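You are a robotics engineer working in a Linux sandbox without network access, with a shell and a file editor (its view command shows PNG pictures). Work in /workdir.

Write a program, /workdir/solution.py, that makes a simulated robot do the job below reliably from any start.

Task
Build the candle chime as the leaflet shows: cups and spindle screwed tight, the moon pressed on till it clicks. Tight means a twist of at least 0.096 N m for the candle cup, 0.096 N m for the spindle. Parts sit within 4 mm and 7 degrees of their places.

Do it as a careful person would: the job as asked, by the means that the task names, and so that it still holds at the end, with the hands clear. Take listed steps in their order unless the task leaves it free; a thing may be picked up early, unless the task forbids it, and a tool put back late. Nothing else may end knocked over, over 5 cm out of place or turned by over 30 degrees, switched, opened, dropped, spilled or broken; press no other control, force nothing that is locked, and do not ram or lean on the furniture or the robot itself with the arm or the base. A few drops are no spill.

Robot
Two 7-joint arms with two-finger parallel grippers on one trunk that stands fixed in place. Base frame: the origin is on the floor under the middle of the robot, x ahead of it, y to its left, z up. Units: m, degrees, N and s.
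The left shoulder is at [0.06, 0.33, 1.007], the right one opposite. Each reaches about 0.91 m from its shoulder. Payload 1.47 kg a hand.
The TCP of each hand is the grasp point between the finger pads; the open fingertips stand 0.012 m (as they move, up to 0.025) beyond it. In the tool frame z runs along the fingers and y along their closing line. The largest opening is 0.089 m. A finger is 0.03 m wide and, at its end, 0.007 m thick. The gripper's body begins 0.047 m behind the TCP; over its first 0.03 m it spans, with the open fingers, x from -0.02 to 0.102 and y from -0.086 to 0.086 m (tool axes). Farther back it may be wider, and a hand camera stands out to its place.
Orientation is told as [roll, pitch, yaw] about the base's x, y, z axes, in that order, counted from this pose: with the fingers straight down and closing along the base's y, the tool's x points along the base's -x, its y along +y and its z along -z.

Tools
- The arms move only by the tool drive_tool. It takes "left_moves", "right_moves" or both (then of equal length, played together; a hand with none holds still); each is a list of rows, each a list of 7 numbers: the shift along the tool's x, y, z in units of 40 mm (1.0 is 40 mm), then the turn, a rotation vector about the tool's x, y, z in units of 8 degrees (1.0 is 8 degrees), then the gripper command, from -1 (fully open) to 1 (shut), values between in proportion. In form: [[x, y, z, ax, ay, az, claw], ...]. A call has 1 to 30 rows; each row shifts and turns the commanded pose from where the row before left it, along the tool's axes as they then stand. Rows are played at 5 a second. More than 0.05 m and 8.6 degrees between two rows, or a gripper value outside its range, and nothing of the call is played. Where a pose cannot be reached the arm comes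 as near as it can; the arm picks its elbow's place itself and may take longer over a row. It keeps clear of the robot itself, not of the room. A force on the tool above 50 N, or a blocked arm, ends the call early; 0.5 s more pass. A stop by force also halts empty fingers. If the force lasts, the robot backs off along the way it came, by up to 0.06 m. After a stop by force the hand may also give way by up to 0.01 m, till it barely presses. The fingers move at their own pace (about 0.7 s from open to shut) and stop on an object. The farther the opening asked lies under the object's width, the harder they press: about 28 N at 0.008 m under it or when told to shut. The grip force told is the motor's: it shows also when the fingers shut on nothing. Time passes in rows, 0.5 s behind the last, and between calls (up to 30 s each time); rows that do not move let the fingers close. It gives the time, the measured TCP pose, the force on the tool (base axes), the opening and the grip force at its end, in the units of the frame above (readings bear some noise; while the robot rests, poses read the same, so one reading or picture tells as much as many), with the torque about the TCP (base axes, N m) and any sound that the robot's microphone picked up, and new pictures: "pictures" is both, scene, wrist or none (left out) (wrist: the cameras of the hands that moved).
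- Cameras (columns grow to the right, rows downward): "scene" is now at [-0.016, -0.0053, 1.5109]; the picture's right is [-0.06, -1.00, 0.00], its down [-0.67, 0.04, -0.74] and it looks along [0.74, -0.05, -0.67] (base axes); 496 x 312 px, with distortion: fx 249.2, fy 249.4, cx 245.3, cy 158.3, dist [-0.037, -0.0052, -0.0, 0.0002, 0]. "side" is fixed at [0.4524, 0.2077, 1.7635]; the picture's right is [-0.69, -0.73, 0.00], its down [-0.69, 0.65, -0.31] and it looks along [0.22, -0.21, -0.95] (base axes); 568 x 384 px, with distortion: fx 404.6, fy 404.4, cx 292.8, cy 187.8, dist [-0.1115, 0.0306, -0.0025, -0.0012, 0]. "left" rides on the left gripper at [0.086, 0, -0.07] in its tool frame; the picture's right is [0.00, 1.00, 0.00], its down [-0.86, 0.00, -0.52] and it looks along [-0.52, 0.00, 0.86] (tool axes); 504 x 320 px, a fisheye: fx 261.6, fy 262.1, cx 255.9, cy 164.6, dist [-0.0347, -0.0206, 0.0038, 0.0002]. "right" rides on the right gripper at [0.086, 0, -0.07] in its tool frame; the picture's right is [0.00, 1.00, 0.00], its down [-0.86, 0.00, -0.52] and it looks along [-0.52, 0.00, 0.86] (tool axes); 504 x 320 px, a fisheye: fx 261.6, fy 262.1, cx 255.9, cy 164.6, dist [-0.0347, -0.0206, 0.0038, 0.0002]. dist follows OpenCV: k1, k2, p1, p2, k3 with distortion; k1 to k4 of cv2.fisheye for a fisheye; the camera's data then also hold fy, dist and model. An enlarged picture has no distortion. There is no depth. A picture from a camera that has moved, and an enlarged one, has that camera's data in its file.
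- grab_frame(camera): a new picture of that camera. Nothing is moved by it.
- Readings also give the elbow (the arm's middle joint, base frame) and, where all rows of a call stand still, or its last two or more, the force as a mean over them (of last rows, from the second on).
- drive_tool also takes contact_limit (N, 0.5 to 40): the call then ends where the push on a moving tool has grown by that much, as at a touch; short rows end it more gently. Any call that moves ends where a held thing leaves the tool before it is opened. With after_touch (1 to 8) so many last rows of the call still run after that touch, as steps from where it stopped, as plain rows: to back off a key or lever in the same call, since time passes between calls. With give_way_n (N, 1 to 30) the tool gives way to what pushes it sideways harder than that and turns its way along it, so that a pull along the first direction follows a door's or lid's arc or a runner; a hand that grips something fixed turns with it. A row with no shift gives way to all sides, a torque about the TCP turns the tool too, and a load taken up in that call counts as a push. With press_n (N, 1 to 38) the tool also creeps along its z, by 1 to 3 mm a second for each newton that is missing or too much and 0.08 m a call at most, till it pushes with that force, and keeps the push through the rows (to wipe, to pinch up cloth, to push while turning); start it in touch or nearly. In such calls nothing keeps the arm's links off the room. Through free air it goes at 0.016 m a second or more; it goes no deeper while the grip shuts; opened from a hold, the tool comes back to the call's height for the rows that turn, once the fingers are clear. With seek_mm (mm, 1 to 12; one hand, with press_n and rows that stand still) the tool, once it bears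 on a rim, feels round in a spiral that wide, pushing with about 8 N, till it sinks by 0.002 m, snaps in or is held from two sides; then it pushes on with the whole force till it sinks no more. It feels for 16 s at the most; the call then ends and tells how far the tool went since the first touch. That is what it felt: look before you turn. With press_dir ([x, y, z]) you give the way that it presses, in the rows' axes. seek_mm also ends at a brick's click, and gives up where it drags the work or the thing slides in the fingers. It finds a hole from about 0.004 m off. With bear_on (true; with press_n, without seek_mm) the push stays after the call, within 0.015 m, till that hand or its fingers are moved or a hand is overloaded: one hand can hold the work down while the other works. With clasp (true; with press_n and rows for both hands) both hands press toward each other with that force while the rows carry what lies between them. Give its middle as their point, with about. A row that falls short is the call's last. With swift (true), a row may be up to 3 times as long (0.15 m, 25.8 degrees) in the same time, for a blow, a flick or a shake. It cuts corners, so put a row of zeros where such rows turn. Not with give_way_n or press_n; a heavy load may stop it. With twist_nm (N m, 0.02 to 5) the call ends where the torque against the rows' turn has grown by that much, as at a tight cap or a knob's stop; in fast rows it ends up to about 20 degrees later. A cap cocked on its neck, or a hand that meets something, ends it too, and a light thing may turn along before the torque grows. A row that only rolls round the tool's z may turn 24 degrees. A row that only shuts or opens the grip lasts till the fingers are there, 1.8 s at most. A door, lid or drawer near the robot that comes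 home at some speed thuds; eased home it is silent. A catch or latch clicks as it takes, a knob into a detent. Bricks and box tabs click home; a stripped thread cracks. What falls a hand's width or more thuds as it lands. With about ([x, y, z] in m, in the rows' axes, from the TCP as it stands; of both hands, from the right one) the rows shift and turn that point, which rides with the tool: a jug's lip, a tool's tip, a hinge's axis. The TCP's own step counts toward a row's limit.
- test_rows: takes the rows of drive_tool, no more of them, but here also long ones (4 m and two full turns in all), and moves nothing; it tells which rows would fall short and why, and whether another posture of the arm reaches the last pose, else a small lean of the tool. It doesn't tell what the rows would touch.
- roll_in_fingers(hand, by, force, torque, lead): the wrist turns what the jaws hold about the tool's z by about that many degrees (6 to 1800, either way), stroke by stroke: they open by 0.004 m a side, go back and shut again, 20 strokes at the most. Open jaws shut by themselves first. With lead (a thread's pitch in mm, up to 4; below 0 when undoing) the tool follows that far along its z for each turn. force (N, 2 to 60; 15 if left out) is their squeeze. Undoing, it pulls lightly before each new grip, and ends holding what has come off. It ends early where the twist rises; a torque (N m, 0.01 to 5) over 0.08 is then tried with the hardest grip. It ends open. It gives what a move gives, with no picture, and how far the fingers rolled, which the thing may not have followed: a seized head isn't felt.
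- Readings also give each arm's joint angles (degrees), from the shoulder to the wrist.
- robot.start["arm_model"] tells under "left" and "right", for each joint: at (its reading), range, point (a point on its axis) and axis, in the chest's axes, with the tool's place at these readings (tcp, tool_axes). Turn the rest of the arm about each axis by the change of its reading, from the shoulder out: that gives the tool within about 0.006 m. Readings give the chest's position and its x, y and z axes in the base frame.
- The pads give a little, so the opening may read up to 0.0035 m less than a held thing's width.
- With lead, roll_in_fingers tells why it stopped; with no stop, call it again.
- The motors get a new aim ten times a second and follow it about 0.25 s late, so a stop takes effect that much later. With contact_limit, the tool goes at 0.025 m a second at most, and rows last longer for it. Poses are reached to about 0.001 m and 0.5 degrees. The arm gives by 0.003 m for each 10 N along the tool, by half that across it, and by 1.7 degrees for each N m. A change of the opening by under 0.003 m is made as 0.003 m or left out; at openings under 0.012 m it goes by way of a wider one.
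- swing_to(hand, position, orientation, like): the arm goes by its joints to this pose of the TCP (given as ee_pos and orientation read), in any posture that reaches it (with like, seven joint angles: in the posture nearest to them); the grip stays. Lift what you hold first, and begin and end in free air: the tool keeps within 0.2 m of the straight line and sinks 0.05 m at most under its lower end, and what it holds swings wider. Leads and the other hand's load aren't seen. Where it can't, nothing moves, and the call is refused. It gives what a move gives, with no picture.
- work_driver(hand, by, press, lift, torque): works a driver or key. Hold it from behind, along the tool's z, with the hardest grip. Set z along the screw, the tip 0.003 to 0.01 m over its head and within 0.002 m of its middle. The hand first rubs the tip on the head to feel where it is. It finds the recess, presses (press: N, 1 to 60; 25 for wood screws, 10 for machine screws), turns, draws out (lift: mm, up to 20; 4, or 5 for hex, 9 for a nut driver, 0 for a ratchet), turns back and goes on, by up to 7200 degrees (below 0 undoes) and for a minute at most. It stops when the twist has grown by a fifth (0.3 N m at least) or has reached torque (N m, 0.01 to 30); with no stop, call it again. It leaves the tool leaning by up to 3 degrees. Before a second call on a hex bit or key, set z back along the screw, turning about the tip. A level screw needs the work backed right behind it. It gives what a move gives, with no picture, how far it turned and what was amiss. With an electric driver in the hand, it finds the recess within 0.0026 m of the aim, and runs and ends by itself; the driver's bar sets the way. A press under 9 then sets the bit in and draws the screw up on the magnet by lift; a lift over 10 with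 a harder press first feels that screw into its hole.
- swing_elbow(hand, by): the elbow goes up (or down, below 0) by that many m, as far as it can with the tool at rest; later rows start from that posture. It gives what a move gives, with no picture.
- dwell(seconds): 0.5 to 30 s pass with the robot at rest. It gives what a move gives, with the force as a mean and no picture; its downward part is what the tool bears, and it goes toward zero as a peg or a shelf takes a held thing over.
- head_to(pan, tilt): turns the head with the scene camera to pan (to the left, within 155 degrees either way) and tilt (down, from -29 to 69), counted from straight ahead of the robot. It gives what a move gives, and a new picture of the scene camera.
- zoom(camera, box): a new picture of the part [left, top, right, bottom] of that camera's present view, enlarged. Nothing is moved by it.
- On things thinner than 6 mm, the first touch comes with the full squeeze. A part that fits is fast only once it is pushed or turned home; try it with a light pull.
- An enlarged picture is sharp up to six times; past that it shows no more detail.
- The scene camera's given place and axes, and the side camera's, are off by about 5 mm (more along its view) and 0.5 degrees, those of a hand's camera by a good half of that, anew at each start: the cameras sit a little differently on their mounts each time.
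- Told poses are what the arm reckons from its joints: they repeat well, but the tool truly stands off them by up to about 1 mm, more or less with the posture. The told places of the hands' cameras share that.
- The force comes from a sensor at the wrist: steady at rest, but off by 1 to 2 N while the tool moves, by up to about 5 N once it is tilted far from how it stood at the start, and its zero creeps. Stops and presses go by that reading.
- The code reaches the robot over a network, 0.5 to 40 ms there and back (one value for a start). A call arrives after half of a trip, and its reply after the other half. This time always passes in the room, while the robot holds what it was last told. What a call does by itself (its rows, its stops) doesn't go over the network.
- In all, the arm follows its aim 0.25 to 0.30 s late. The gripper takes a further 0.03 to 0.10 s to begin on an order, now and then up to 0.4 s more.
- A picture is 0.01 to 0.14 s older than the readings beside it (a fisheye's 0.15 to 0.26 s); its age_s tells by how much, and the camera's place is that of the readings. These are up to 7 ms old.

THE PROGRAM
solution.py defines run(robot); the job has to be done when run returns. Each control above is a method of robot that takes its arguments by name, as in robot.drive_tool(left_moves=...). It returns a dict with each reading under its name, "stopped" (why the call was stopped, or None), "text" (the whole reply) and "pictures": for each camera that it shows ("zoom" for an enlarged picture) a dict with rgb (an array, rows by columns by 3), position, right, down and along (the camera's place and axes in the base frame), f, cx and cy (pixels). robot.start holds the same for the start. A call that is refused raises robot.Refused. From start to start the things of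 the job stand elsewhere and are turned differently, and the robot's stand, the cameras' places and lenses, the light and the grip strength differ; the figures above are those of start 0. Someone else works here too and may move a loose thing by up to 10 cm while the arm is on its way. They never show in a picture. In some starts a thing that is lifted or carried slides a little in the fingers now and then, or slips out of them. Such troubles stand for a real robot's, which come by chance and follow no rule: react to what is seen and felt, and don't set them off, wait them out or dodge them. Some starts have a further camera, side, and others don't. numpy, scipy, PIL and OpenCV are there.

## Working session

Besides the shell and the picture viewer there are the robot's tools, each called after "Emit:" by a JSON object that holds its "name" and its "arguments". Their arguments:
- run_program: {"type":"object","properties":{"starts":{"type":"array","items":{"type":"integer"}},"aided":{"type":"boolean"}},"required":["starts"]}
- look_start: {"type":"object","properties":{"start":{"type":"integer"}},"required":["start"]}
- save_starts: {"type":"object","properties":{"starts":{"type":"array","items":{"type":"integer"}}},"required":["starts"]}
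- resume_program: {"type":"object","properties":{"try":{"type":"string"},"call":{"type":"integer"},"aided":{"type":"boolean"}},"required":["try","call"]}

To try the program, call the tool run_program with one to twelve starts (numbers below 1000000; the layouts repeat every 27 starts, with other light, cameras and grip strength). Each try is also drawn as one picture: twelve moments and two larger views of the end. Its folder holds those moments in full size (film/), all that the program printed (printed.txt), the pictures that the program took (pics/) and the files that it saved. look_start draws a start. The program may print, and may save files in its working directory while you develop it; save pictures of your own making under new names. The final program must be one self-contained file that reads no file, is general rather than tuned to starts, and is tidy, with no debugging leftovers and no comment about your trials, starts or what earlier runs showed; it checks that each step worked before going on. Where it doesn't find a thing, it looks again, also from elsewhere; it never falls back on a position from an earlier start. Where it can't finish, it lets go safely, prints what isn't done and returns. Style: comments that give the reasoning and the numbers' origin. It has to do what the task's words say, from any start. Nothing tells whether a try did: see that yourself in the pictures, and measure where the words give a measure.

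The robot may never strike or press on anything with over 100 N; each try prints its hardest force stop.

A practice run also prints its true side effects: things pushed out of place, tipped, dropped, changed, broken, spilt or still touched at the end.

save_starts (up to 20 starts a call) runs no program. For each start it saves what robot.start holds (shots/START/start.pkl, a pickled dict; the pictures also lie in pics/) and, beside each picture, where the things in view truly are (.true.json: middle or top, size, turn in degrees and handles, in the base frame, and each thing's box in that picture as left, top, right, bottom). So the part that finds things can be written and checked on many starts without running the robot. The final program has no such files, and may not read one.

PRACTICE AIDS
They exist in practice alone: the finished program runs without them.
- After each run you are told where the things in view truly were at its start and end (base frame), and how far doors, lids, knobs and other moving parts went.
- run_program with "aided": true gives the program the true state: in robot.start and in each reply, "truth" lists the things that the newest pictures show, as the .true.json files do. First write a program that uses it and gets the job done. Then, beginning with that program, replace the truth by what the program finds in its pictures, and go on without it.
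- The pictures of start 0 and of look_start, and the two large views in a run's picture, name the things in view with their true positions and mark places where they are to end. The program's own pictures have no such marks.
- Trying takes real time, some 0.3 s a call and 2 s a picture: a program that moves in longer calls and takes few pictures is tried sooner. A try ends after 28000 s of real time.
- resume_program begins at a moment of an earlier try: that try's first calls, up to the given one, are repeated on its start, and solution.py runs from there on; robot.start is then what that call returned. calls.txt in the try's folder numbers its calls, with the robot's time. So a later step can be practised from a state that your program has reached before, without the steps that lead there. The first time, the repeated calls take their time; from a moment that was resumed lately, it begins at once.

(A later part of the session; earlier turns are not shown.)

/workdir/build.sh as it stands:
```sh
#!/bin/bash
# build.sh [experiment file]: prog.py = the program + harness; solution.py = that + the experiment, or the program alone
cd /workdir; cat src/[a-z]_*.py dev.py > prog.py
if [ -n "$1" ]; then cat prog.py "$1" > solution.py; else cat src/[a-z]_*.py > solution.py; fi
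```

```bash
cd /workdir; ls runs/018_start0 runs/018_start0/* | head -60; grep -v '##' runs/018_start0/log.txt | sed -n '60,175p' | cut -c1-200
```

```text
runs/018_start0/c01_37.pk
runs/018_start0/c02_157.pk
runs/018_start0/calls.txt
runs/018_start0/film.png
runs/018_start0/log.txt
runs/018_start0/m0051.pk
runs/018_start0/m0054.pk
runs/018_start0/m0062.pk
runs/018_start0/m0066.pk
runs/018_start0/m0157.pk
runs/018_start0/m0171.pk
runs/018_start0/m0174.pk
runs/018_start0/m0186.pk
runs/018_start0/m0191.pk
runs/018_start0/m0267.pk
runs/018_start0/printed.txt
runs/018_start0/solution.py
runs/018_start0/v0039_refind.png
runs/018_start0/v0042_refind.png
runs/018_start0/v0051_measure.png
runs/018_start0/v0054_measure.png
runs/018_start0/v0062_measure.png
runs/018_start0/v0066_measure.png
runs/018_start0/v0157_measure.png
runs/018_start0/v0159_refind.png
runs/018_start0/v0163_refind.png
runs/018_start0/v0171_measure.png
runs/018_start0/v0174_measure.png
runs/018_start0/v0186_measure.png
runs/018_start0/v0191_measure.png
runs/018_start0/v0267_measure.png

runs/018_start0:
c01_37.pk
c02_157.pk
calls.txt
film
film.png
log.txt
m0051.pk
m0054.pk
m0062.pk
m0066.pk
m0157.pk
m0171.pk
m0174.pk
m0186.pk
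m0191.pk
m0267.pk
pics
printed.txt
solution.py
v0039_refind.png
v0042_refind.png
v0051_measure.png
v0054_measure.png
v0062_measure.png
v0066_measure.png
v0157_measure.png
v0159_refind.png
60 t 121.1 r 9  p [0.7022, -0.0063, 0.8503] F [-0.26, 0.69, -0.01] T [-0.09, 0.0, -0.03] w 0.0331 j [16, 45, 15, 78, -21, 42, 23]  
61 zoom {'camera': 'right', 'box': [209, 96, 313, 199]}
62 zoom {'camera': 'left', 'box': [305, 59, 389, 124]}
63 t 134.6 r 12  p [0.5907, -0.396, 1.0461] F [0.3, 0.0, -0.3] T [-0.02, 0.05, 0.0] w 0.0331 j [-18, 11, 12, 91, -2, 78, -6]  
64 t 135.7 l 1  p [0.526, -0.018, 0.8034] F [-0.23, -0.21, 0.16] T [-0.02, -0.04, 0.0] w 0.034 j [44, 47, 18, 102, -90, 88, 149]  
65 t 138.5 l 11  p [0.7084, -0.0027, 0.8538] F [-0.12, -0.37, 0.81] T [0.0, -0.02, 0.01] w 0.034 j [9, 53, 35, 69, -52, 56, 66]  
66 zoom {'camera': 'left', 'box': [211, 111, 307, 206]}
67 t 139.6 l 1  p [0.7102, -0.0019, 0.8446] F [0.0, -0.3, 0.6] T [0.03, 0.02, 0.01] w 0.034 j [10, 54, 35, 69, -51, 56, 66]  
68 t 142.5 l 12 {'contact_limit': 5} p [0.7274, 0.0015, 0.8015] F [-0.2, -0.3, 0.7] T [0.02, 0.01, 0.02] w 0.034 j [11, 60, 32, 64, -52, 53, 66]  
69 t 143.5 l 2  p [0.7271, 0.0016, 0.8009] F [-0.21, -0.28, 0.58] T [0.04, 0.0, 0.02] w 0.034 j [11, 60, 32, 64, -52, 53, 66]  
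70 t 144.9 l 1  p [0.7274, 0.0018, 0.8019] F [-0.32, -0.27, 1.0] T [0.04, -0.01, 0.04] w 0.0203 j [11, 60, 32, 64, -52, 53, 66]  
71 t 148.0 l 13 {'twist_nm': 0.08} p [0.7312, 0.0104, 0.802] F [2.7, 1.0, 2.2] T [0.1, 0.04, 0.04] w 0.02 j [-8, 70, 56, 65, -47, 50, -22]  
72 t 148.9 l 1  p [0.7302, 0.0092, 0.8007] F [0.82, 0.09, 0.83] T [0.04, -0.01, 0.01] w 0.0337 j [-8, 70, 56, 65, -47, 50, -22]  
73 t 151.6 l 10  p [0.7268, 0.0021, 0.8021] F [-0.3, 0.0, 0.2] T [-0.02, -0.04, -0.01] w 0.0337 j [10, 60, 33, 64, -53, 53, 66]  
74 t 152.5 l 2  p [0.7265, 0.0019, 0.8018] F [-0.2, -0.26, 0.24] T [0.01, -0.04, 0.0] w 0.0337 j [10, 60, 33, 64, -53, 53, 66]  
75 t 154.2 l 1  p [0.7266, 0.0018, 0.8018] F [-0.08, -0.39, 0.33] T [0.0, -0.03, 0.0] w 0.02 j [10, 60, 33, 64, -53, 53, 66]  
76 t 157.3 l 13 {'twist_nm': 0.08} p [0.731, 0.0105, 0.8019] F [2.9, 1.7, 0.0] T [0.02, -0.02, 0.05] w 0.02 j [-8, 71, 57, 64, -48, 51, -22]  
77 t 158.2 l 1  p [0.73, 0.0097, 0.8019] F [0.72, 0.15, 0.05] T [0.07, 0.04, -0.01] w 0.0331 j [-8, 71, 57, 65, -48, 51, -22]  
78 t 160.7 l 10  p [0.727, 0.0027, 0.801] F [0.2, 0.0, 0.4] T [0.01, 0.03, 0.01] w 0.0331 j [11, 60, 32, 64, -52, 52, 66]  
79 t 161.6 l 2  p [0.7269, 0.002, 0.8015] F [0.09, -0.37, 0.37] T [0.05, 0.03, 0.03] w 0.0331 j [11, 60, 32, 64, -52, 52, 65]  
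80 t 163.3 l 1  p [0.727, 0.0018, 0.8015] F [0.25, -0.59, 0.35] T [0.05, 0.04, 0.02] w 0.02 j [11, 60, 32, 64, -52, 52, 65]  
81 t 166.4 l 13 {'twist_nm': 0.08} p [0.7311, 0.0103, 0.8014] F [2.2, 1.9, 0.3] T [0.08, 0.02, 0.05] w 0.02 j [-8, 71, 57, 64, -49, 52, -22]  
82 t 167.3 l 1  p [0.7301, 0.0098, 0.8021] F [0.48, 0.16, 0.24] T [0.04, 0.0, 0.0] w 0.0331 j [-8, 71, 57, 64, -49, 51, -22]  
83 t 170.0 l 10  p [0.7275, 0.0016, 0.802] F [0.1, 0.2, 0.5] T [-0.03, 0.04, -0.01] w 0.0331 j [11, 60, 32, 64, -52, 53, 66]  
84 t 170.9 l 2  p [0.7274, 0.0013, 0.8019] F [-0.02, -0.34, 0.31] T [0.02, 0.0, 0.01] w 0.0331 j [11, 60, 32, 64, -52, 53, 66]  
85 t 172.4 l 1  p [0.7274, 0.0017, 0.802] F [1.37, -0.63, 0.31] T [0.02, 0.0, -0.01] w 0.02 j [11, 60, 32, 64, -52, 53, 66]  
86 t 175.5 l 13 {'twist_nm': 0.08} p [0.7308, 0.0101, 0.802] F [3.3, -0.6, 0.5] T [0.12, 0.0, 0.03] w 0.02 j [-8, 70, 56, 65, -47, 50, -23]  
87 t 176.4 l 1  p [0.7299, 0.0094, 0.8018] F [0.53, -0.38, 0.37] T [0.08, 0.03, 0.01] w 0.0331 j [-8, 70, 56, 65, -47, 50, -22]  
88 t 178.9 l 10  p [0.7264, 0.0016, 0.8024] F [-0.2, -0.5, 0.4] T [0.06, -0.01, 0.02] w 0.0337 j [11, 60, 32, 64, -53, 53, 66]  
89 t 179.8 l 2  p [0.7262, 0.0017, 0.8021] F [0.1, -0.64, 0.32] T [0.07, 0.04, 0.03] w 0.0337 j [11, 60, 32, 64, -53, 53, 66]  
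90 t 181.3 l 1  p [0.7263, 0.0018, 0.8021] F [0.07, -0.45, 0.44] T [0.07, -0.01, 0.01] w 0.02 j [11, 60, 32, 64, -53, 53, 66]  
91 t 184.4 l 13 {'twist_nm': 0.08} p [0.7306, 0.0105, 0.8021] F [0.4, 1.7, 0.8] T [0.18, 0.02, 0.01] w 0.02 j [-8, 70, 56, 65, -48, 51, -22]  
92 t 185.3 l 1  p [0.7302, 0.0095, 0.8016] F [0.0, 0.1, 0.49] T [0.07, -0.02, 0.01] w 0.0337 j [-8, 70, 56, 65, -48, 51, -22]  
93 t 187.8 l 10  p [0.727, 0.0021, 0.8025] F [-0.1, -0.4, 0.4] T [0.05, 0.0, 0.02] w 0.0337 j [12, 60, 31, 64, -51, 52, 66]  
94 t 188.8 l 2  p [0.727, 0.0021, 0.8024] F [-0.16, -0.35, 0.44] T [0.07, 0.0, 0.03] w 0.0337 j [11, 60, 31, 64, -51, 52, 65]  
95 t 190.2 l 1  p [0.727, 0.0021, 0.8024] F [-0.13, -0.34, 0.5] T [0.05, 0.01, 0.01] w 0.02 j [12, 60, 31, 64, -51, 52, 65]  
96 t 193.3 l 13 {'twist_nm': 0.08} p [0.7307, 0.01, 0.8023] F [3.4, -0.8, 0.5] T [0.02, 0.04, 0.04] w 0.02 j [-8, 70, 55, 65, -46, 50, -22]  
97 t 194.2 l 1  p [0.7302, 0.0098, 0.8022] F [0.64, -0.4, 0.01] T [0.07, -0.01, 0.02] w 0.0331 j [-8, 70, 55, 65, -46, 50, -22]  
98 t 196.8 l 10  p [0.7269, 0.0021, 0.8017] F [-0.1, -0.2, 0.3] T [0.04, -0.01, 0.02] w 0.0337 j [11, 60, 32, 65, -52, 52, 66]  
99 t 197.7 l 2  p [0.7268, 0.0015, 0.8023] F [-0.21, -0.5, 0.18] T [0.09, 0.01, 0.04] w 0.0337 j [11, 60, 32, 65, -52, 52, 66]  
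100 t 199.2 l 1  p [0.7269, 0.0018, 0.8024] F [-0.04, -0.46, 0.38] T [0.09, 0.01, 0.03] w 0.02 j [11, 60, 32, 65, -52, 52, 66]  
101 t 202.3 l 13 {'twist_nm': 0.08} p [0.7307, 0.0099, 0.8024] F [3.9, -0.9, 0.4] T [0.08, -0.02, 0.04] w 0.02 j [-8, 70, 56, 64, -47, 51, -23]  
102 t 203.2 l 1  p [0.7297, 0.0098, 0.8024] F [0.49, -0.43, 0.02] T [0.06, 0.0, 0.0] w 0.0337 j [-8, 70, 56, 65, -47, 51, -23]  
103 t 205.7 l 10  p [0.7267, 0.0026, 0.8021] F [-0.1, -0.2, 0.6] T [0.02, 0.02, 0.01] w 0.0337 j [12, 60, 30, 65, -50, 52, 66]  
104 t 206.6 l 2  p [0.7264, 0.002, 0.8023] F [-0.4, -0.35, 0.51] T [0.04, -0.02, 0.02] w 0.0337 j [12, 60, 30, 65, -50, 52, 65]  
105 t 208.1 l 1  p [0.7264, 0.0018, 0.8023] F [-0.25, -0.57, 0.48] T [0.04, -0.03, 0.01] w 0.02 j [12, 60, 30, 65, -50, 52, 65]  
106 t 211.2 l 13 {'twist_nm': 0.08} p [0.7306, 0.0103, 0.8024] F [1.1, 0.2, 0.3] T [0.1, -0.04, 0.02] w 0.02 j [-8, 70, 56, 64, -48, 51, -22]  
107 t 212.1 l 1  p [0.7294, 0.0104, 0.8025] F [0.18, -0.16, 0.31] T [0.0, -0.02, 0.01] w 0.0337 j [-8, 70, 56, 65, -48, 51, -22]  
108 t 214.6 l 10  p [0.727, 0.0031, 0.8023] F [-0.3, -0.4, 0.1] T [0.05, -0.04, 0.02] w 0.0337 j [11, 60, 31, 65, -51, 52, 66]  
109 t 215.5 l 2  p [0.7268, 0.0026, 0.8027] F [-0.2, -0.14, 0.41] T [0.01, -0.02, 0.01] w 0.0337 j [11, 60, 31, 65, -51, 52, 65]  
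110 t 217.0 l 1  p [0.7266, 0.0022, 0.8029] F [-0.07, -0.45, 0.46] T [0.02, -0.04, -0.02] w 0.02 j [11, 60, 31, 64, -51, 52, 66]  
111 t 220.1 l 13 {'twist_nm': 0.08} p [0.7306, 0.0101, 0.803] F [2.9, -0.4, 1.5] T [0.05, -0.06, 0.04] w 0.02 j [-8, 70, 55, 65, -46, 50, -23]  
112 t 221.0 l 1  p [0.7295, 0.0101, 0.802] F [0.42, -0.32, 0.69] T [0.06, 0.0, 0.01] w 0.0337 j [-8, 70, 55, 65, -46, 50, -22]  
113 t 223.5 l 10  p [0.7266, 0.0038, 0.8018] F [0.0, -0.6, 0.0] T [0.09, 0.01, 0.04] w 0.0337 j [11, 60, 32, 64, -52, 53, 66]  
114 t 224.4 l 2  p [0.7264, 0.0023, 0.8031] F [-0.2, -0.43, 0.32] T [0.04, 0.0, 0.01] w 0.0337 j [11, 60, 32, 64, -52, 53, 66]  
115 t 225.9 l 1  p [0.7264, 0.0022, 0.8031] F [-0.13, -0.48, 0.39] T [0.08, -0.02, 0.02] w 0.02 j [11, 60, 32, 64, -52, 53, 66]  
116 t 229.0 l 13 {'twist_nm': 0.08} p [0.7303, 0.0107, 0.803] F [3.0, -1.3, 1.2] T [0.05, -0.03, 0.06] w 0.02 j [-8, 70, 56, 65, -47, 50, -22]  
117 t 229.9 l 1  p [0.7295, 0.0103, 0.8024] F [0.68, -0.4, 0.73] T [0.07, 0.03, 0.0] w 0.0337 j [-8, 70, 56, 65, -47, 50, -22]  
118 t 232.5 l 10  p [0.7263, 0.0024, 0.8036] F [-0.1, -0.4, 0.3] T [0.06, 0.0, 0.02] w 0.0337 j [12, 60, 31, 65, -51, 52, 66]  
119 t 233.5 l 2  p [0.726, 0.0024, 0.8034] F [-0.29, -0.49, 0.23] T [0.09, -0.04, 0.03] w 0.0331 j [12, 60, 31, 65, -51, 52, 66]  
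120 t 234.9 l 1  p [0.726, 0.0023, 0.8034] F [-0.26, -0.57, 0.27] T [0.08, -0.04, 0.02] w 0.02 j [12, 60, 31, 65, -51, 52, 65]  
121 t 238.0 l 13 {'twist_nm': 0.08} p [0.731, 0.0105, 0.8031] F [-4.5, 2.4, 5.5] T [0.11, 0.06, 0.01] w 0.02 j [-8, 70, 55, 65, -46, 50, -22]  
122 t 238.7 l 1  p [0.7318, 0.0101, 0.8029] F [-8.0, 5.2, 10.9] T [0.12, 0.14, -0.03] w 0.02 j [-8, 71, 56, 64, -45, 51, -26]  
123 t 239.7 l 2  p [0.7319, 0.01, 0.8029] F [-8.28, 5.18, 10.88] T [0.1, 0.12, -0.03] w 0.02 j [-8, 71, 56, 64, -45, 51, -26]  
124 t 241.0 l 1  p [0.7318, 0.0101, 0.8029] F [-0.43, -0.43, 0.28] T [0.06, -0.04, 0.02] w 0.0331 j [-8, 70, 56, 64, -45, 51, -26]  
125 t 243.7 l 10  p [0.7282, 0.0001, 0.7957] F [-0.6, -0.5, 0.1] T [0.06, -0.08, 0.02] w 0.0337 j [13, 60, 28, 64, -48, 51, 64]  
126 t 244.6 l 2  p [0.728, 0.0002, 0.7954] F [-0.17, -0.36, 0.19] T [0.04, 0.0, 0.02] w 0.0337 j [13, 60, 28, 64, -48, 51, 64]  
127 t 246.2 l 1  p [0.7276, 0.0012, 0.7982] F [-2.85, 2.15, 4.12] T [0.2, 0.07, 0.01] w 0.02 j [13, 60, 28, 64, -48, 51, 64]  
128 t 249.3 l 13 {'twist_nm': 0.08} p [0.7311, 0.0102, 0.798] F [1.0, 0.7, -2.1] T [0.15, 0.0, 0.0] w 0.02 j [-7, 69, 53, 65, -44, 50, -23]  
129 t 250.2 l 1  p [0.7307, 0.0099, 0.7995] F [0.04, -0.14, -0.47] T [0.04, -0.02, 0.0] w 0.0331 j [-7, 69, 53, 65, -44, 49, -23]  
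130 t 252.8 l 10  p [0.7269, 0.0015, 0.7995] F [-0.4, -0.3, 1.0] T [0.04, -0.01, 0.01] w 0.0331 j [14, 59, 27, 65, -48, 50, 65]  
131 t 253.7 l 2  p [0.7268, 0.0017, 0.7992] F [-0.22, -0.42, 0.4] T [0.07, 0.0, 0.03] w 0.0331 j [14, 59, 27, 65, -48, 50, 65]  
132 t 255.1 l 1  p [0.7268, 0.0015, 0.7993] F [-0.05, -0.68, 0.38] T [0.08, 0.02, 0.02] w 0.02 j [14, 59, 27, 65, -48, 50, 65]  
133 t 258.2 l 13 {'twist_nm': 0.08} p [0.731, 0.0099, 0.7994] F [3.6, -0.7, 0.3] T [0.07, -0.03, 0.04] w 0.02 j [-7, 69, 53, 65, -44, 49, -24]  
134 t 259.2 l 1  p [0.73, 0.01, 0.7993] F [0.84, -0.42, -0.12] T [0.06, 0.0, 0.0] w 0.0331 j [-7, 69, 53, 65, -44, 49, -23]  
135 t 261.7 l 10  p [0.7268, 0.0016, 0.7994] F [0.3, -0.2, 0.0] T [0.02, 0.04, 0.01] w 0.0337 j [12, 59, 29, 65, -49, 51, 65]  
136 t 262.6 l 2  p [0.7269, 0.0017, 0.7997] F [0.01, -0.2, -0.01] T [0.03, 0.04, 0.02] w 0.0337 j [12, 59, 29, 65, -49, 51, 65]  
137 t 264.2 l 1  p [0.7268, 0.0018, 0.7997] F [0.1, -0.14, 0.04] T [0.06, 0.01, 0.01] w 0.02 j [12, 59, 29, 65, -49, 51, 65]  
138 t 267.4 l 13 {'twist_nm': 0.08} p [0.731, 0.0099, 0.7998] F [4.0, -1.4, 1.2] T [0.1, 0.04, 0.04] w 0.02 j [-7, 70, 54, 65, -45, 50, -23]  
139 t 268.4 l 1  p [0.7305, 0.0101, 0.7994] F [1.0, -0.36, 0.37] T [0.05, 0.01, -0.01] w 0.0337 j [-8, 70, 54, 65, -45, 49, -23]  
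140 t 270.9 l 10  p [0.7269, 0.0022, 0.7988] F [0.0, -0.1, -0.1] T [0.03, 0.0, 0.01] w 0.0337 j [13, 59, 28, 64, -48, 51, 64]  
141 t 271.8 l 2  p [0.7269, 0.0018, 0.7995] F [-0.1, -0.13, 0.31] T [0.01, 0.0, 0.01] w 0.0337 j [13, 59, 28, 64, -48, 51, 64]  
142 t 273.4 l 1  p [0.7266, 0.0017, 0.7995] F [-0.17, -0.22, 0.38] T [0.08, 0.03, -0.01] w 0.02 j [13, 59, 27, 65, -48, 50, 65]  
143 t 276.2 l 13 {'twist_nm': 0.08} p [0.7288, 0.0086, 0.7998] F [0.5, 1.3, -0.1] T [-0.04, -0.01, -0.09] w 0.02 j [-5, 64, 47, 71, -47, 43, 2] stopped in row 11 (left hand): the torque grew by the am
144 t 276.9 l 1  p [0.7291, 0.0087, 0.7998] F [-3.0, 1.6, 1.6] T [0.06, 0.01, 0.13] w 0.02 j [-5, 64, 47, 70, -46, 43, -1]  
145 t 277.8 l 2  p [0.7291, 0.0087, 0.7998] F [-2.97, 1.45, 1.64] T [0.08, 0.06, 0.14] w 0.02 j [-5, 64, 47, 70, -46, 43, -1]  
146 t 278.5 l 1  p [0.7294, 0.0087, 0.7997] F [-2.7, 1.3, 2.1] T [0.11, 0.02, 0.16] w 0.02 j [-6, 65, 48, 70, -46, 44, -5]  
147 t 279.4 l 2  p [0.7294, 0.0087, 0.7997] F [-2.61, 1.53, 2.2] T [0.07, 0.01, 0.13] w 0.02 j [-6, 65, 48, 70, -46, 44, -5]  
148 t 280.2 l 1  p [0.7296, 0.009, 0.7997] F [-3.5, 1.3, 2.4] T [0.09, 0.01, 0.17] w 0.02 j [-6, 66, 49, 69, -46, 45, -8]  
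149 t 281.1 l 2  p [0.7296, 0.009, 0.7997] F [-3.45, 1.23, 2.31] T [0.08, 0.02, 0.15] w 0.02 j [-6, 66, 49, 69, -46, 45, -8]  
150 t 281.8 l 1  p [0.7299, 0.0092, 0.7997] F [-0.3, 0.4, 1.9] T [0.06, 0.04, 0.15] w 0.02 j [-6, 66, 50, 68, -45, 45, -12]  
151 t 282.7 l 2  p [0.7299, 0.0092, 0.7997] F [0.0, -0.11, 2.37] T [0.08, 0.05, 0.11] w 0.02 j [-6, 66, 50, 68, -45, 45, -12]  
152 t 283.4 l 1  p [0.7302, 0.0096, 0.7996] F [-0.3, -0.3, 2.8] T [0.09, -0.01, 0.22] w 0.02 j [-7, 67, 51, 68, -45, 46, -14]  
153 t 284.4 l 2  p [0.7302, 0.0096, 0.7996] F [-0.02, -0.2, 2.95] T [0.05, 0.04, 0.21] w 0.02 j [-7, 67, 51, 68, -45, 46, -15]  
154 t 285.3 l 1  p [0.7304, 0.0088, 0.7985] F [-0.05, -0.39, 0.63] T [0.07, -0.01, 0.02] w 0.0331 j [-6, 67, 51, 68, -45, 46, -15]  
155 t 287.6 l 9  p [0.7195, 0.0259, 0.8498] F [-0.06, -0.26, 0.18] T [0.05, 0.03, -0.01] w 0.0331 j [-11, 60, 54, 74, -42, 48, -15]  
156 zoom {'camera': 'right', 'box': [0, 4, 84, 57]}
157 zoom {'camera': 'left', 'box': [211, 111, 306, 205]}
158 t 291.0 r 10  p [0.7458, -0.3021, 0.841] F [1.01, 0.56, 0.45] T [-0.01, 0.07, -0.04] w 0.0331 j [11, 48, 1, 72, -38, 62, 54]  
159 zoom {'camera': 'right', 'box': [251, 113, 335, 188]}
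160 t 296.2 l 13  p [0.5882, 0.3958, 1.0475] F [-0.2, -0.6, 0.4] T [0.08, -0.02, 0.0] w 0.0331 j [-58, 19, 61, 90, -16, 80, 4]  
161 t 297.5 r 1  p [0.7457, -0.302, 0.8411] F [0.27, 0.4, 0.39] T [-0.05, 0.09, -0.06] w 0.0364 j [11, 49, 1, 71, -38, 62, 54]  
162 t 299.8 r 9  p [0.7427, -0.3753, 0.8453] F [0.03, 0.74, -0.05] T [-0.07, 0.0, -0.01] w 0.0364 j [-20, 42, 21, 85, -18, 43, 4]  
163 zoom {'camera': 'right', 'box': [214, 133, 305, 219]}
164 t 301.0 r 1  p [0.7445, -0.3754, 0.8361] F [0.3, 0.5, 0.3] T [-0.1, 0.04, -0.01] w 0.0364 j [-20, 43, 21, 84, -18, 43, 4]  
165 t 303.9 r 12 {'contact_limit': 5} p [0.7544, -0.3738, 0.7901] F [0.1, 0.4, 0.3] T [-0.08, 0.03, -0.01] w 0.0364 j [-18, 49, 19, 81, -19, 40, 4]  
166 t 305.6 r 1  p [0.7544, -0.3739, 0.7902] F [0.0, 0.47, 0.33] T [-0.13, 0.0, -0.02] w 0.0209 j [-18, 49, 19, 81, -19, 40, 4]  
167 t 306.7 r 3  p [0.7547, -0.3739, 0.8056] F [0.3, 0.5, -0.5] T [-0.1, 0.04, -0.01] w 0.0209 j [-18, 48, 20, 81, -19, 41, 4]  
168 t 311.3 l 18  p [0.6582, 0.0122, 0.8442] F [-0.1, -0.5, 0.1] T [0.08, 0.0, 0.0] w 0.0331 j [-7, 44, 36, 92, 9, 34, 148]  
169 t 314.8 r 14  p [0.7407, -0.0798, 0.8232] F [0.33, 0.67, -0.5] T [-0.03, 0.0, 0.01] w 0.0209 j [5, 53, 24, 69, -25, 49, 14]  
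170 zoom {'camera': 'right', 'box': [211, 161, 308, 271]}
171 zoom {'camera': 'left', 'box': [236, 171, 320, 256]}
172 t 317.2 r 7  p [0.7395, -0.0805, 0.8094] F [0.19, 0.34, -0.31] T [-0.06, 0.04, 0.01] w 0.0209 j [5, 54, 24, 70, -26, 47, 14]  
173 zoom {'camera': 'right', 'box': [207, 166, 311, 271]}
174 zoom {'camera': 'left', 'box': [238, 171, 322, 243]}
175 t 318.6 r 2  p [0.7395, -0.0805, 0.8094] F [0.2, 0.34, -0.28] T [-0.04, 0.02, 0.01] w 0.0209 j [5, 54, 24, 70, -26, 47, 14]  
```

View /workdir/runs/018_start0/v0174_measure.png

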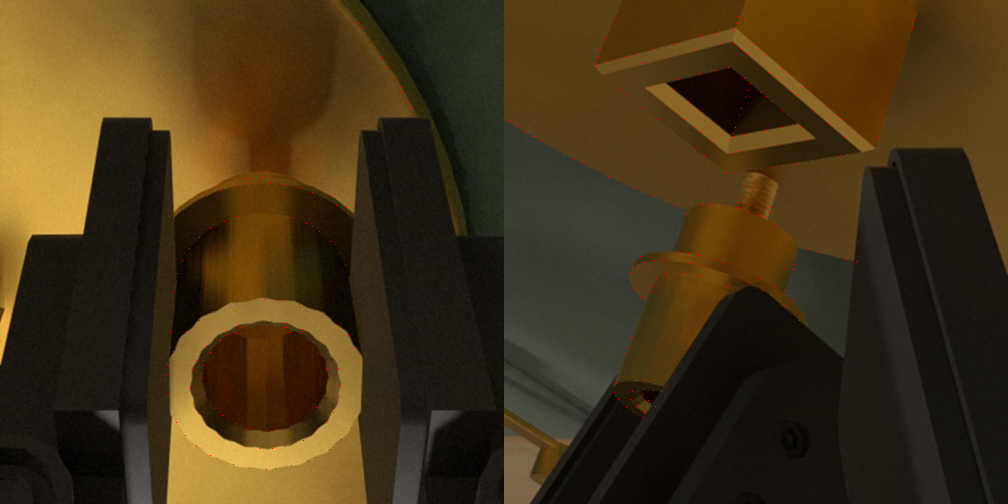

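```bash
cd /workdir; sed -n '68,80p' runs/018_start0/calls.txt | cut -c1-400; ls runs
```

```text
68 142.5 s drive_tool
69 143.5 s drive_tool
70 144.9 s drive_tool
71 148.0 s drive_tool
72 148.9 s drive_tool
73 151.6 s drive_tool
74 152.5 s drive_tool
75 154.2 s drive_tool
76 157.3 s drive_tool
77 158.2 s drive_tool
78 160.7 s drive_tool
79 161.6 s drive_tool
80 163.3 s drive_tool
002_start0
003_start0
004_start1
004_start2
004_start3
004_start4
004_start5
004_start6
005_start10
005_start11
005_start12
005_start13
005_start7
005_start8
005_start9
006_start0
007_start0
008_start0
009_start0
010_start0
011_start0
012_start0
013_start0
014_start0
015_start1
015_start12
015_start3
015_start9
016_start27
016_start28
016_start29
016_start31
016_start32
016_start33
016_start34
016_start35
016_start36
016_start38
016_start39
016_start40
017_start54
017_start55
017_start59
017_start63
018_start0
```

```bash
cd /workdir; cat > exp.py <<'EOF'
def run(robot):
    def z(r): return r['right_ee_pos'][2]*1000
    r = robot.drive_tool(right_moves=[[0,0,0.1,0,0,0,-1]]+[[0]*6+[-1]]*3)
    for name, kw, rot, grip in (('plain',{},0,0),('twist',{'twist_nm':.08},0,0),('contact',{'contact_limit':3},0,0),('grip',{},0,1),('rot',{},1,0),('rot twist',{'twist_nm':.08},1,0),('rot twist grip',{'twist_nm':.08},1,1)):
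        zs=[z(r)]
        for i in range(8):
            n = 8 if rot else 1
            r = robot.drive_tool(right_moves=[[0,0,0.3/40/n,0,0,0.75*rot,-1+grip*0.5]]*n if not grip else [[0,0,0.3/40/n,0,0,0.75*rot,-.5]]*n, **kw)
            if grip: r = robot.drive_tool(right_moves=[[0]*6+[-1]])
            if rot: r = robot.drive_tool(right_moves=[[0,0,0,0,0,-1,-1]]*6)
            if grip: r = robot.drive_tool(right_moves=[[0]*6+[-.5]])
            zs.append(z(r))
        print(name, np.round(np.array(zs)-zs[0],1), r['right_orientation'])
        r = robot.drive_tool(right_moves=[[0,0,-.1,0,0,0,-1]]+[[0]*6+[-1]]*3)
EOF
./build.sh exp.py
```

```text
(no output)
```

Emit:
{"name": "run_program", "arguments": {"starts": [0], "aided": true}}

```text
start 0: the program ran to its end; ended at 158 s after 120 calls; force stops 0; side effects: none; picture: runs/019_start0/film.png
truly, at the start (base frame, m): chime candle middle [0.587, 0.29, 0.798], turned -90.0 degrees; chime candle middle [0.637, 0.29, 0.798], turned -90.0 degrees; chime candle middle [0.687, 0.29, 0.798], turned -90.0 degrees; chime candle middle [0.737, 0.29, 0.798], turned -90.0 degrees; chime column middle [0.667, 0.22, 0.819], turned -90.0 degrees; bell bar middle [0.837, -0.04, 0.776], turned -90.0 degrees; dome bell middle [0.742, 0.109, 0.757], turned -17.0 degrees; dome bell middle [0.513, -0.139, 0.748], turned 46.0 degrees; star carrier middle [0.782, -0.255, 0.769], turned -90.0 degrees; star striker middle [0.582, -0.375, 0.8], turned -105.0 degrees; star striker middle [0.642, -0.375, 0.8], turned -85.0 degrees; star striker middle [0.702, -0.375, 0.8], turned -65.0 degrees; vane wheel middle [0.792, 0.2, 0.771], turned -90.0 degrees; candle cup middle [0.6, 0.361, 0.755], turned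 58.0 degrees; candle cup middle [0.526, 0.143, 0.755], turned -19.0 degrees; candle cup middle [0.748, -0.374, 0.764], turned 23.0 degrees
truly, at the end (base frame, m): chime candle middle [0.587, 0.29, 0.798], turned -90.0 degrees; chime candle middle [0.637, 0.29, 0.798], turned -90.0 degrees; chime candle middle [0.687, 0.29, 0.798], turned -90.0 degrees; chime candle middle [0.737, 0.29, 0.798], turned -90.0 degrees; chime column middle [0.667, 0.22, 0.819], turned -90.0 degrees; bell bar middle [0.837, -0.04, 0.776], turned -90.0 degrees; dome bell middle [0.742, 0.109, 0.757], turned -17.0 degrees; dome bell middle [0.513, -0.139, 0.748], turned 46.0 degrees; star carrier middle [0.782, -0.255, 0.769], turned -90.0 degrees; star striker middle [0.582, -0.375, 0.8], turned -105.0 degrees; star striker middle [0.642, -0.375, 0.8], turned -85.0 degrees; star striker middle [0.702, -0.375, 0.8], turned -65.0 degrees; vane wheel middle [0.792, 0.2, 0.771], turned -90.0 degrees; candle cup middle [0.6, 0.361, 0.755], turned 58.0 degrees; candle cup middle [0.526, 0.143, 0.755], turned -19.0 degrees; candle cup middle [0.748, -0.374, 0.764], turned 23.0 degrees
plain [ 0.   0.   0.  -1.1 -1.  -1.  -2.  -1.9 -1.9] [0.0, 0.0, 0.0]
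twist [ 0.  -0.1 -0.9 -0.9 -0.9 -0.9 -2.1 -2.1 -2.1] [0.0, 0.0, 0.0]
contact [ 0.   0.   0.   0.  -1.  -1.  -1.  -1.9 -2. ] [0.0, 0.0, 0.0]
grip [ 0.  -0.4 -0.4 -1.4 -1.4 -1.4 -2.2 -2.2 -2.2] [0.0, 0.0, 0.0]
rot [ 0.  -0.1  0.2  0.4  0.1 -0.1  0.   0.   0.1] [0.1, 0.0, 0.1]
rot twist [ 0.   0.5  0.5  0.5  0.7 -0.1  0.2  0.4  0.6] [0.0, -0.2, 0.2]
rot twist grip [0.  0.1 0.2 0.3 0.3 0.4 0.6 0.7 0.9] [0.1, -0.1, 0.1]
```

```bash
cd /workdir; cat > exp.py <<'EOF'
def run(robot):
    def z(r): return r['right_ee_pos'][2]*1000
    r = robot.drive_tool(right_moves=[[0,0,0.1,0,0,0,-1]]+[[0]*6+[-1]]*3)
    for name, dz, rot, back in (('8 tiny rows',[.3/8]*8,0,0),('first row',[.3]+[0]*7,.75,1),('1mm in 8',[1/8]*8,.75,1),('.6 in 8',[.6/8]*8,.75,1),('tiny, one call',[.3/8]*8,.75,2),('0',[0]*8,.75,1), ('.3 small rot',[.3/8]*8,.075,1), ('-.3',[-.3/8]*8,.75,1)):
        zs=[z(r)]
        for i in range(8):
            rows=[[0,0,d/40,0,0,rot,-1] for d in dz]
            if back==2: rows+=[[0,0,0,0,0,-rot,-1]]*8
            r = robot.drive_tool(right_moves=rows)
            if back==1: r = robot.drive_tool(right_moves=[[0,0,0,0,0,-rot,-1]]*8)
            zs.append(z(r))
        print(name, np.round(np.array(zs)-zs[0],1), r['right_orientation'])
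        r = robot.drive_tool(right_moves=[[0,0,-.1,0,0,0,-1]]+[[0]*6+[-1]]*3)
    print(r['text'])
EOF
./build.sh exp.py
```

```text
(no output)
```

Emit:
{"name": "run_program", "arguments": {"starts": [0], "aided": true}}

```text
start 0: the program ran to its end; ended at 262 s after 121 calls; force stops 0; side effects: none; picture: runs/020_start0/film.png
truly, at the start (base frame, m): chime candle middle [0.587, 0.29, 0.798], turned -90.0 degrees; chime candle middle [0.637, 0.29, 0.798], turned -90.0 degrees; chime candle middle [0.687, 0.29, 0.798], turned -90.0 degrees; chime candle middle [0.737, 0.29, 0.798], turned -90.0 degrees; chime column middle [0.667, 0.22, 0.819], turned -90.0 degrees; bell bar middle [0.837, -0.04, 0.776], turned -90.0 degrees; dome bell middle [0.742, 0.109, 0.757], turned -17.0 degrees; dome bell middle [0.513, -0.139, 0.748], turned 46.0 degrees; star carrier middle [0.782, -0.255, 0.769], turned -90.0 degrees; star striker middle [0.582, -0.375, 0.8], turned -105.0 degrees; star striker middle [0.642, -0.375, 0.8], turned -85.0 degrees; star striker middle [0.702, -0.375, 0.8], turned -65.0 degrees; vane wheel middle [0.792, 0.2, 0.771], turned -90.0 degrees; candle cup middle [0.6, 0.361, 0.755], turned 58.0 degrees; candle cup middle [0.526, 0.143, 0.755], turned -19.0 degrees; candle cup middle [0.748, -0.374, 0.764], turned 23.0 degrees
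truly, at the end (base frame, m): chime candle middle [0.587, 0.29, 0.798], turned -90.0 degrees; chime candle middle [0.637, 0.29, 0.798], turned -90.0 degrees; chime candle middle [0.687, 0.29, 0.798], turned -90.0 degrees; chime candle middle [0.737, 0.29, 0.798], turned -90.0 degrees; chime column middle [0.667, 0.22, 0.819], turned -90.0 degrees; bell bar middle [0.837, -0.04, 0.776], turned -90.0 degrees; dome bell middle [0.742, 0.109, 0.757], turned -17.0 degrees; dome bell middle [0.513, -0.139, 0.748], turned 46.0 degrees; star carrier middle [0.782, -0.255, 0.769], turned -90.0 degrees; star striker middle [0.582, -0.375, 0.8], turned -105.0 degrees; star striker middle [0.642, -0.375, 0.8], turned -85.0 degrees; star striker middle [0.702, -0.375, 0.8], turned -65.0 degrees; vane wheel middle [0.792, 0.2, 0.771], turned -90.0 degrees; candle cup middle [0.6, 0.361, 0.755], turned 58.0 degrees; candle cup middle [0.526, 0.143, 0.755], turned -19.0 degrees; candle cup middle [0.748, -0.374, 0.764], turned 23.0 degrees
8 tiny rows [0. 0. 0. 0. 0. 0. 0. 0. 0.] [0.0, 0.0, 0.0]
first row [ 0.  -1.1 -1.  -1.1 -1.7 -1.5 -2.3 -2.1 -2.7] [0.0, -0.2, 0.0]
1mm in 8 [ 0.  -1.1 -1.5 -2.3 -3.  -3.9 -4.8 -5.5 -6.5] [-0.1, -0.1, 0.1]
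.6 in 8 [ 0.  -0.8 -1.6 -2.5 -3.2 -3.9 -4.6 -5.4 -6.2] [0.2, 0.0, 0.3]
tiny, one call [ 0.   0.   0.1  0.3  0.2  0.2 -0.4 -0.2 -0.1] [0.2, 0.1, 0.2]
0 [ 0.  -0.1 -0.1 -0.1  0.   0.   0.   0.2  0. ] [0.2, 0.1, 0.0]
.3 small rot [0.  0.3 0.3 0.6 0.8 0.6 0.7 0.2 0.3] [0.0, 0.0, -0.2]
-.3 [ 0.   0.2  0.2 -0.1  0.   0.4  0.5 -0.1  0.1] [0.1, 0.0, 0.0]
t: 262.3
left_ee_pos: [0.3976, 0.2376, 1.0612]
left_orientation: [0.0, -0.1, 0.1]
left_force: [-0.2, -0.2, 0.4]
left_mean force: [-0.25, -0.22, 0.3]
left_torque: [0.04, -0.01, 0.0]
left_width: 0.0887
left_gripper_force: 0.1
left_joint angles: [35.9, -26.4, -16.2, 125.6, -7.3, 79.9, -157.4]
left_elbow: [-0.0011, 0.3922, 1.292]
right_ee_pos: [0.4461, -0.1226, 1.0571]
right_orientation: [0.1, 0.0, -0.2]
right_force: [-0.2, 0.0, 0.1]
right_mean force: [-0.25, -0.04, 0.19]
right_torque: [0.0, -0.02, 0.0]
right_width: 0.0887
right_gripper_force: 0.0
right_joint angles: [38.9, -8.2, -9.9, 110.9, -1.4, 77.1, -150.4]
right_elbow: [0.0729, -0.3311, 1.3038]
right joints allow a turn about the tool's z of: [330.0, -20.0]
chest position: [0.0, 0.0002, 1.0072]
chest axes: [[1.0, 0.0, 0.0], [0.0, 1.0, 0.0], [0.0, 0.0, 1.0]]
head pan, tilt: [-3.5, 42.1]
```

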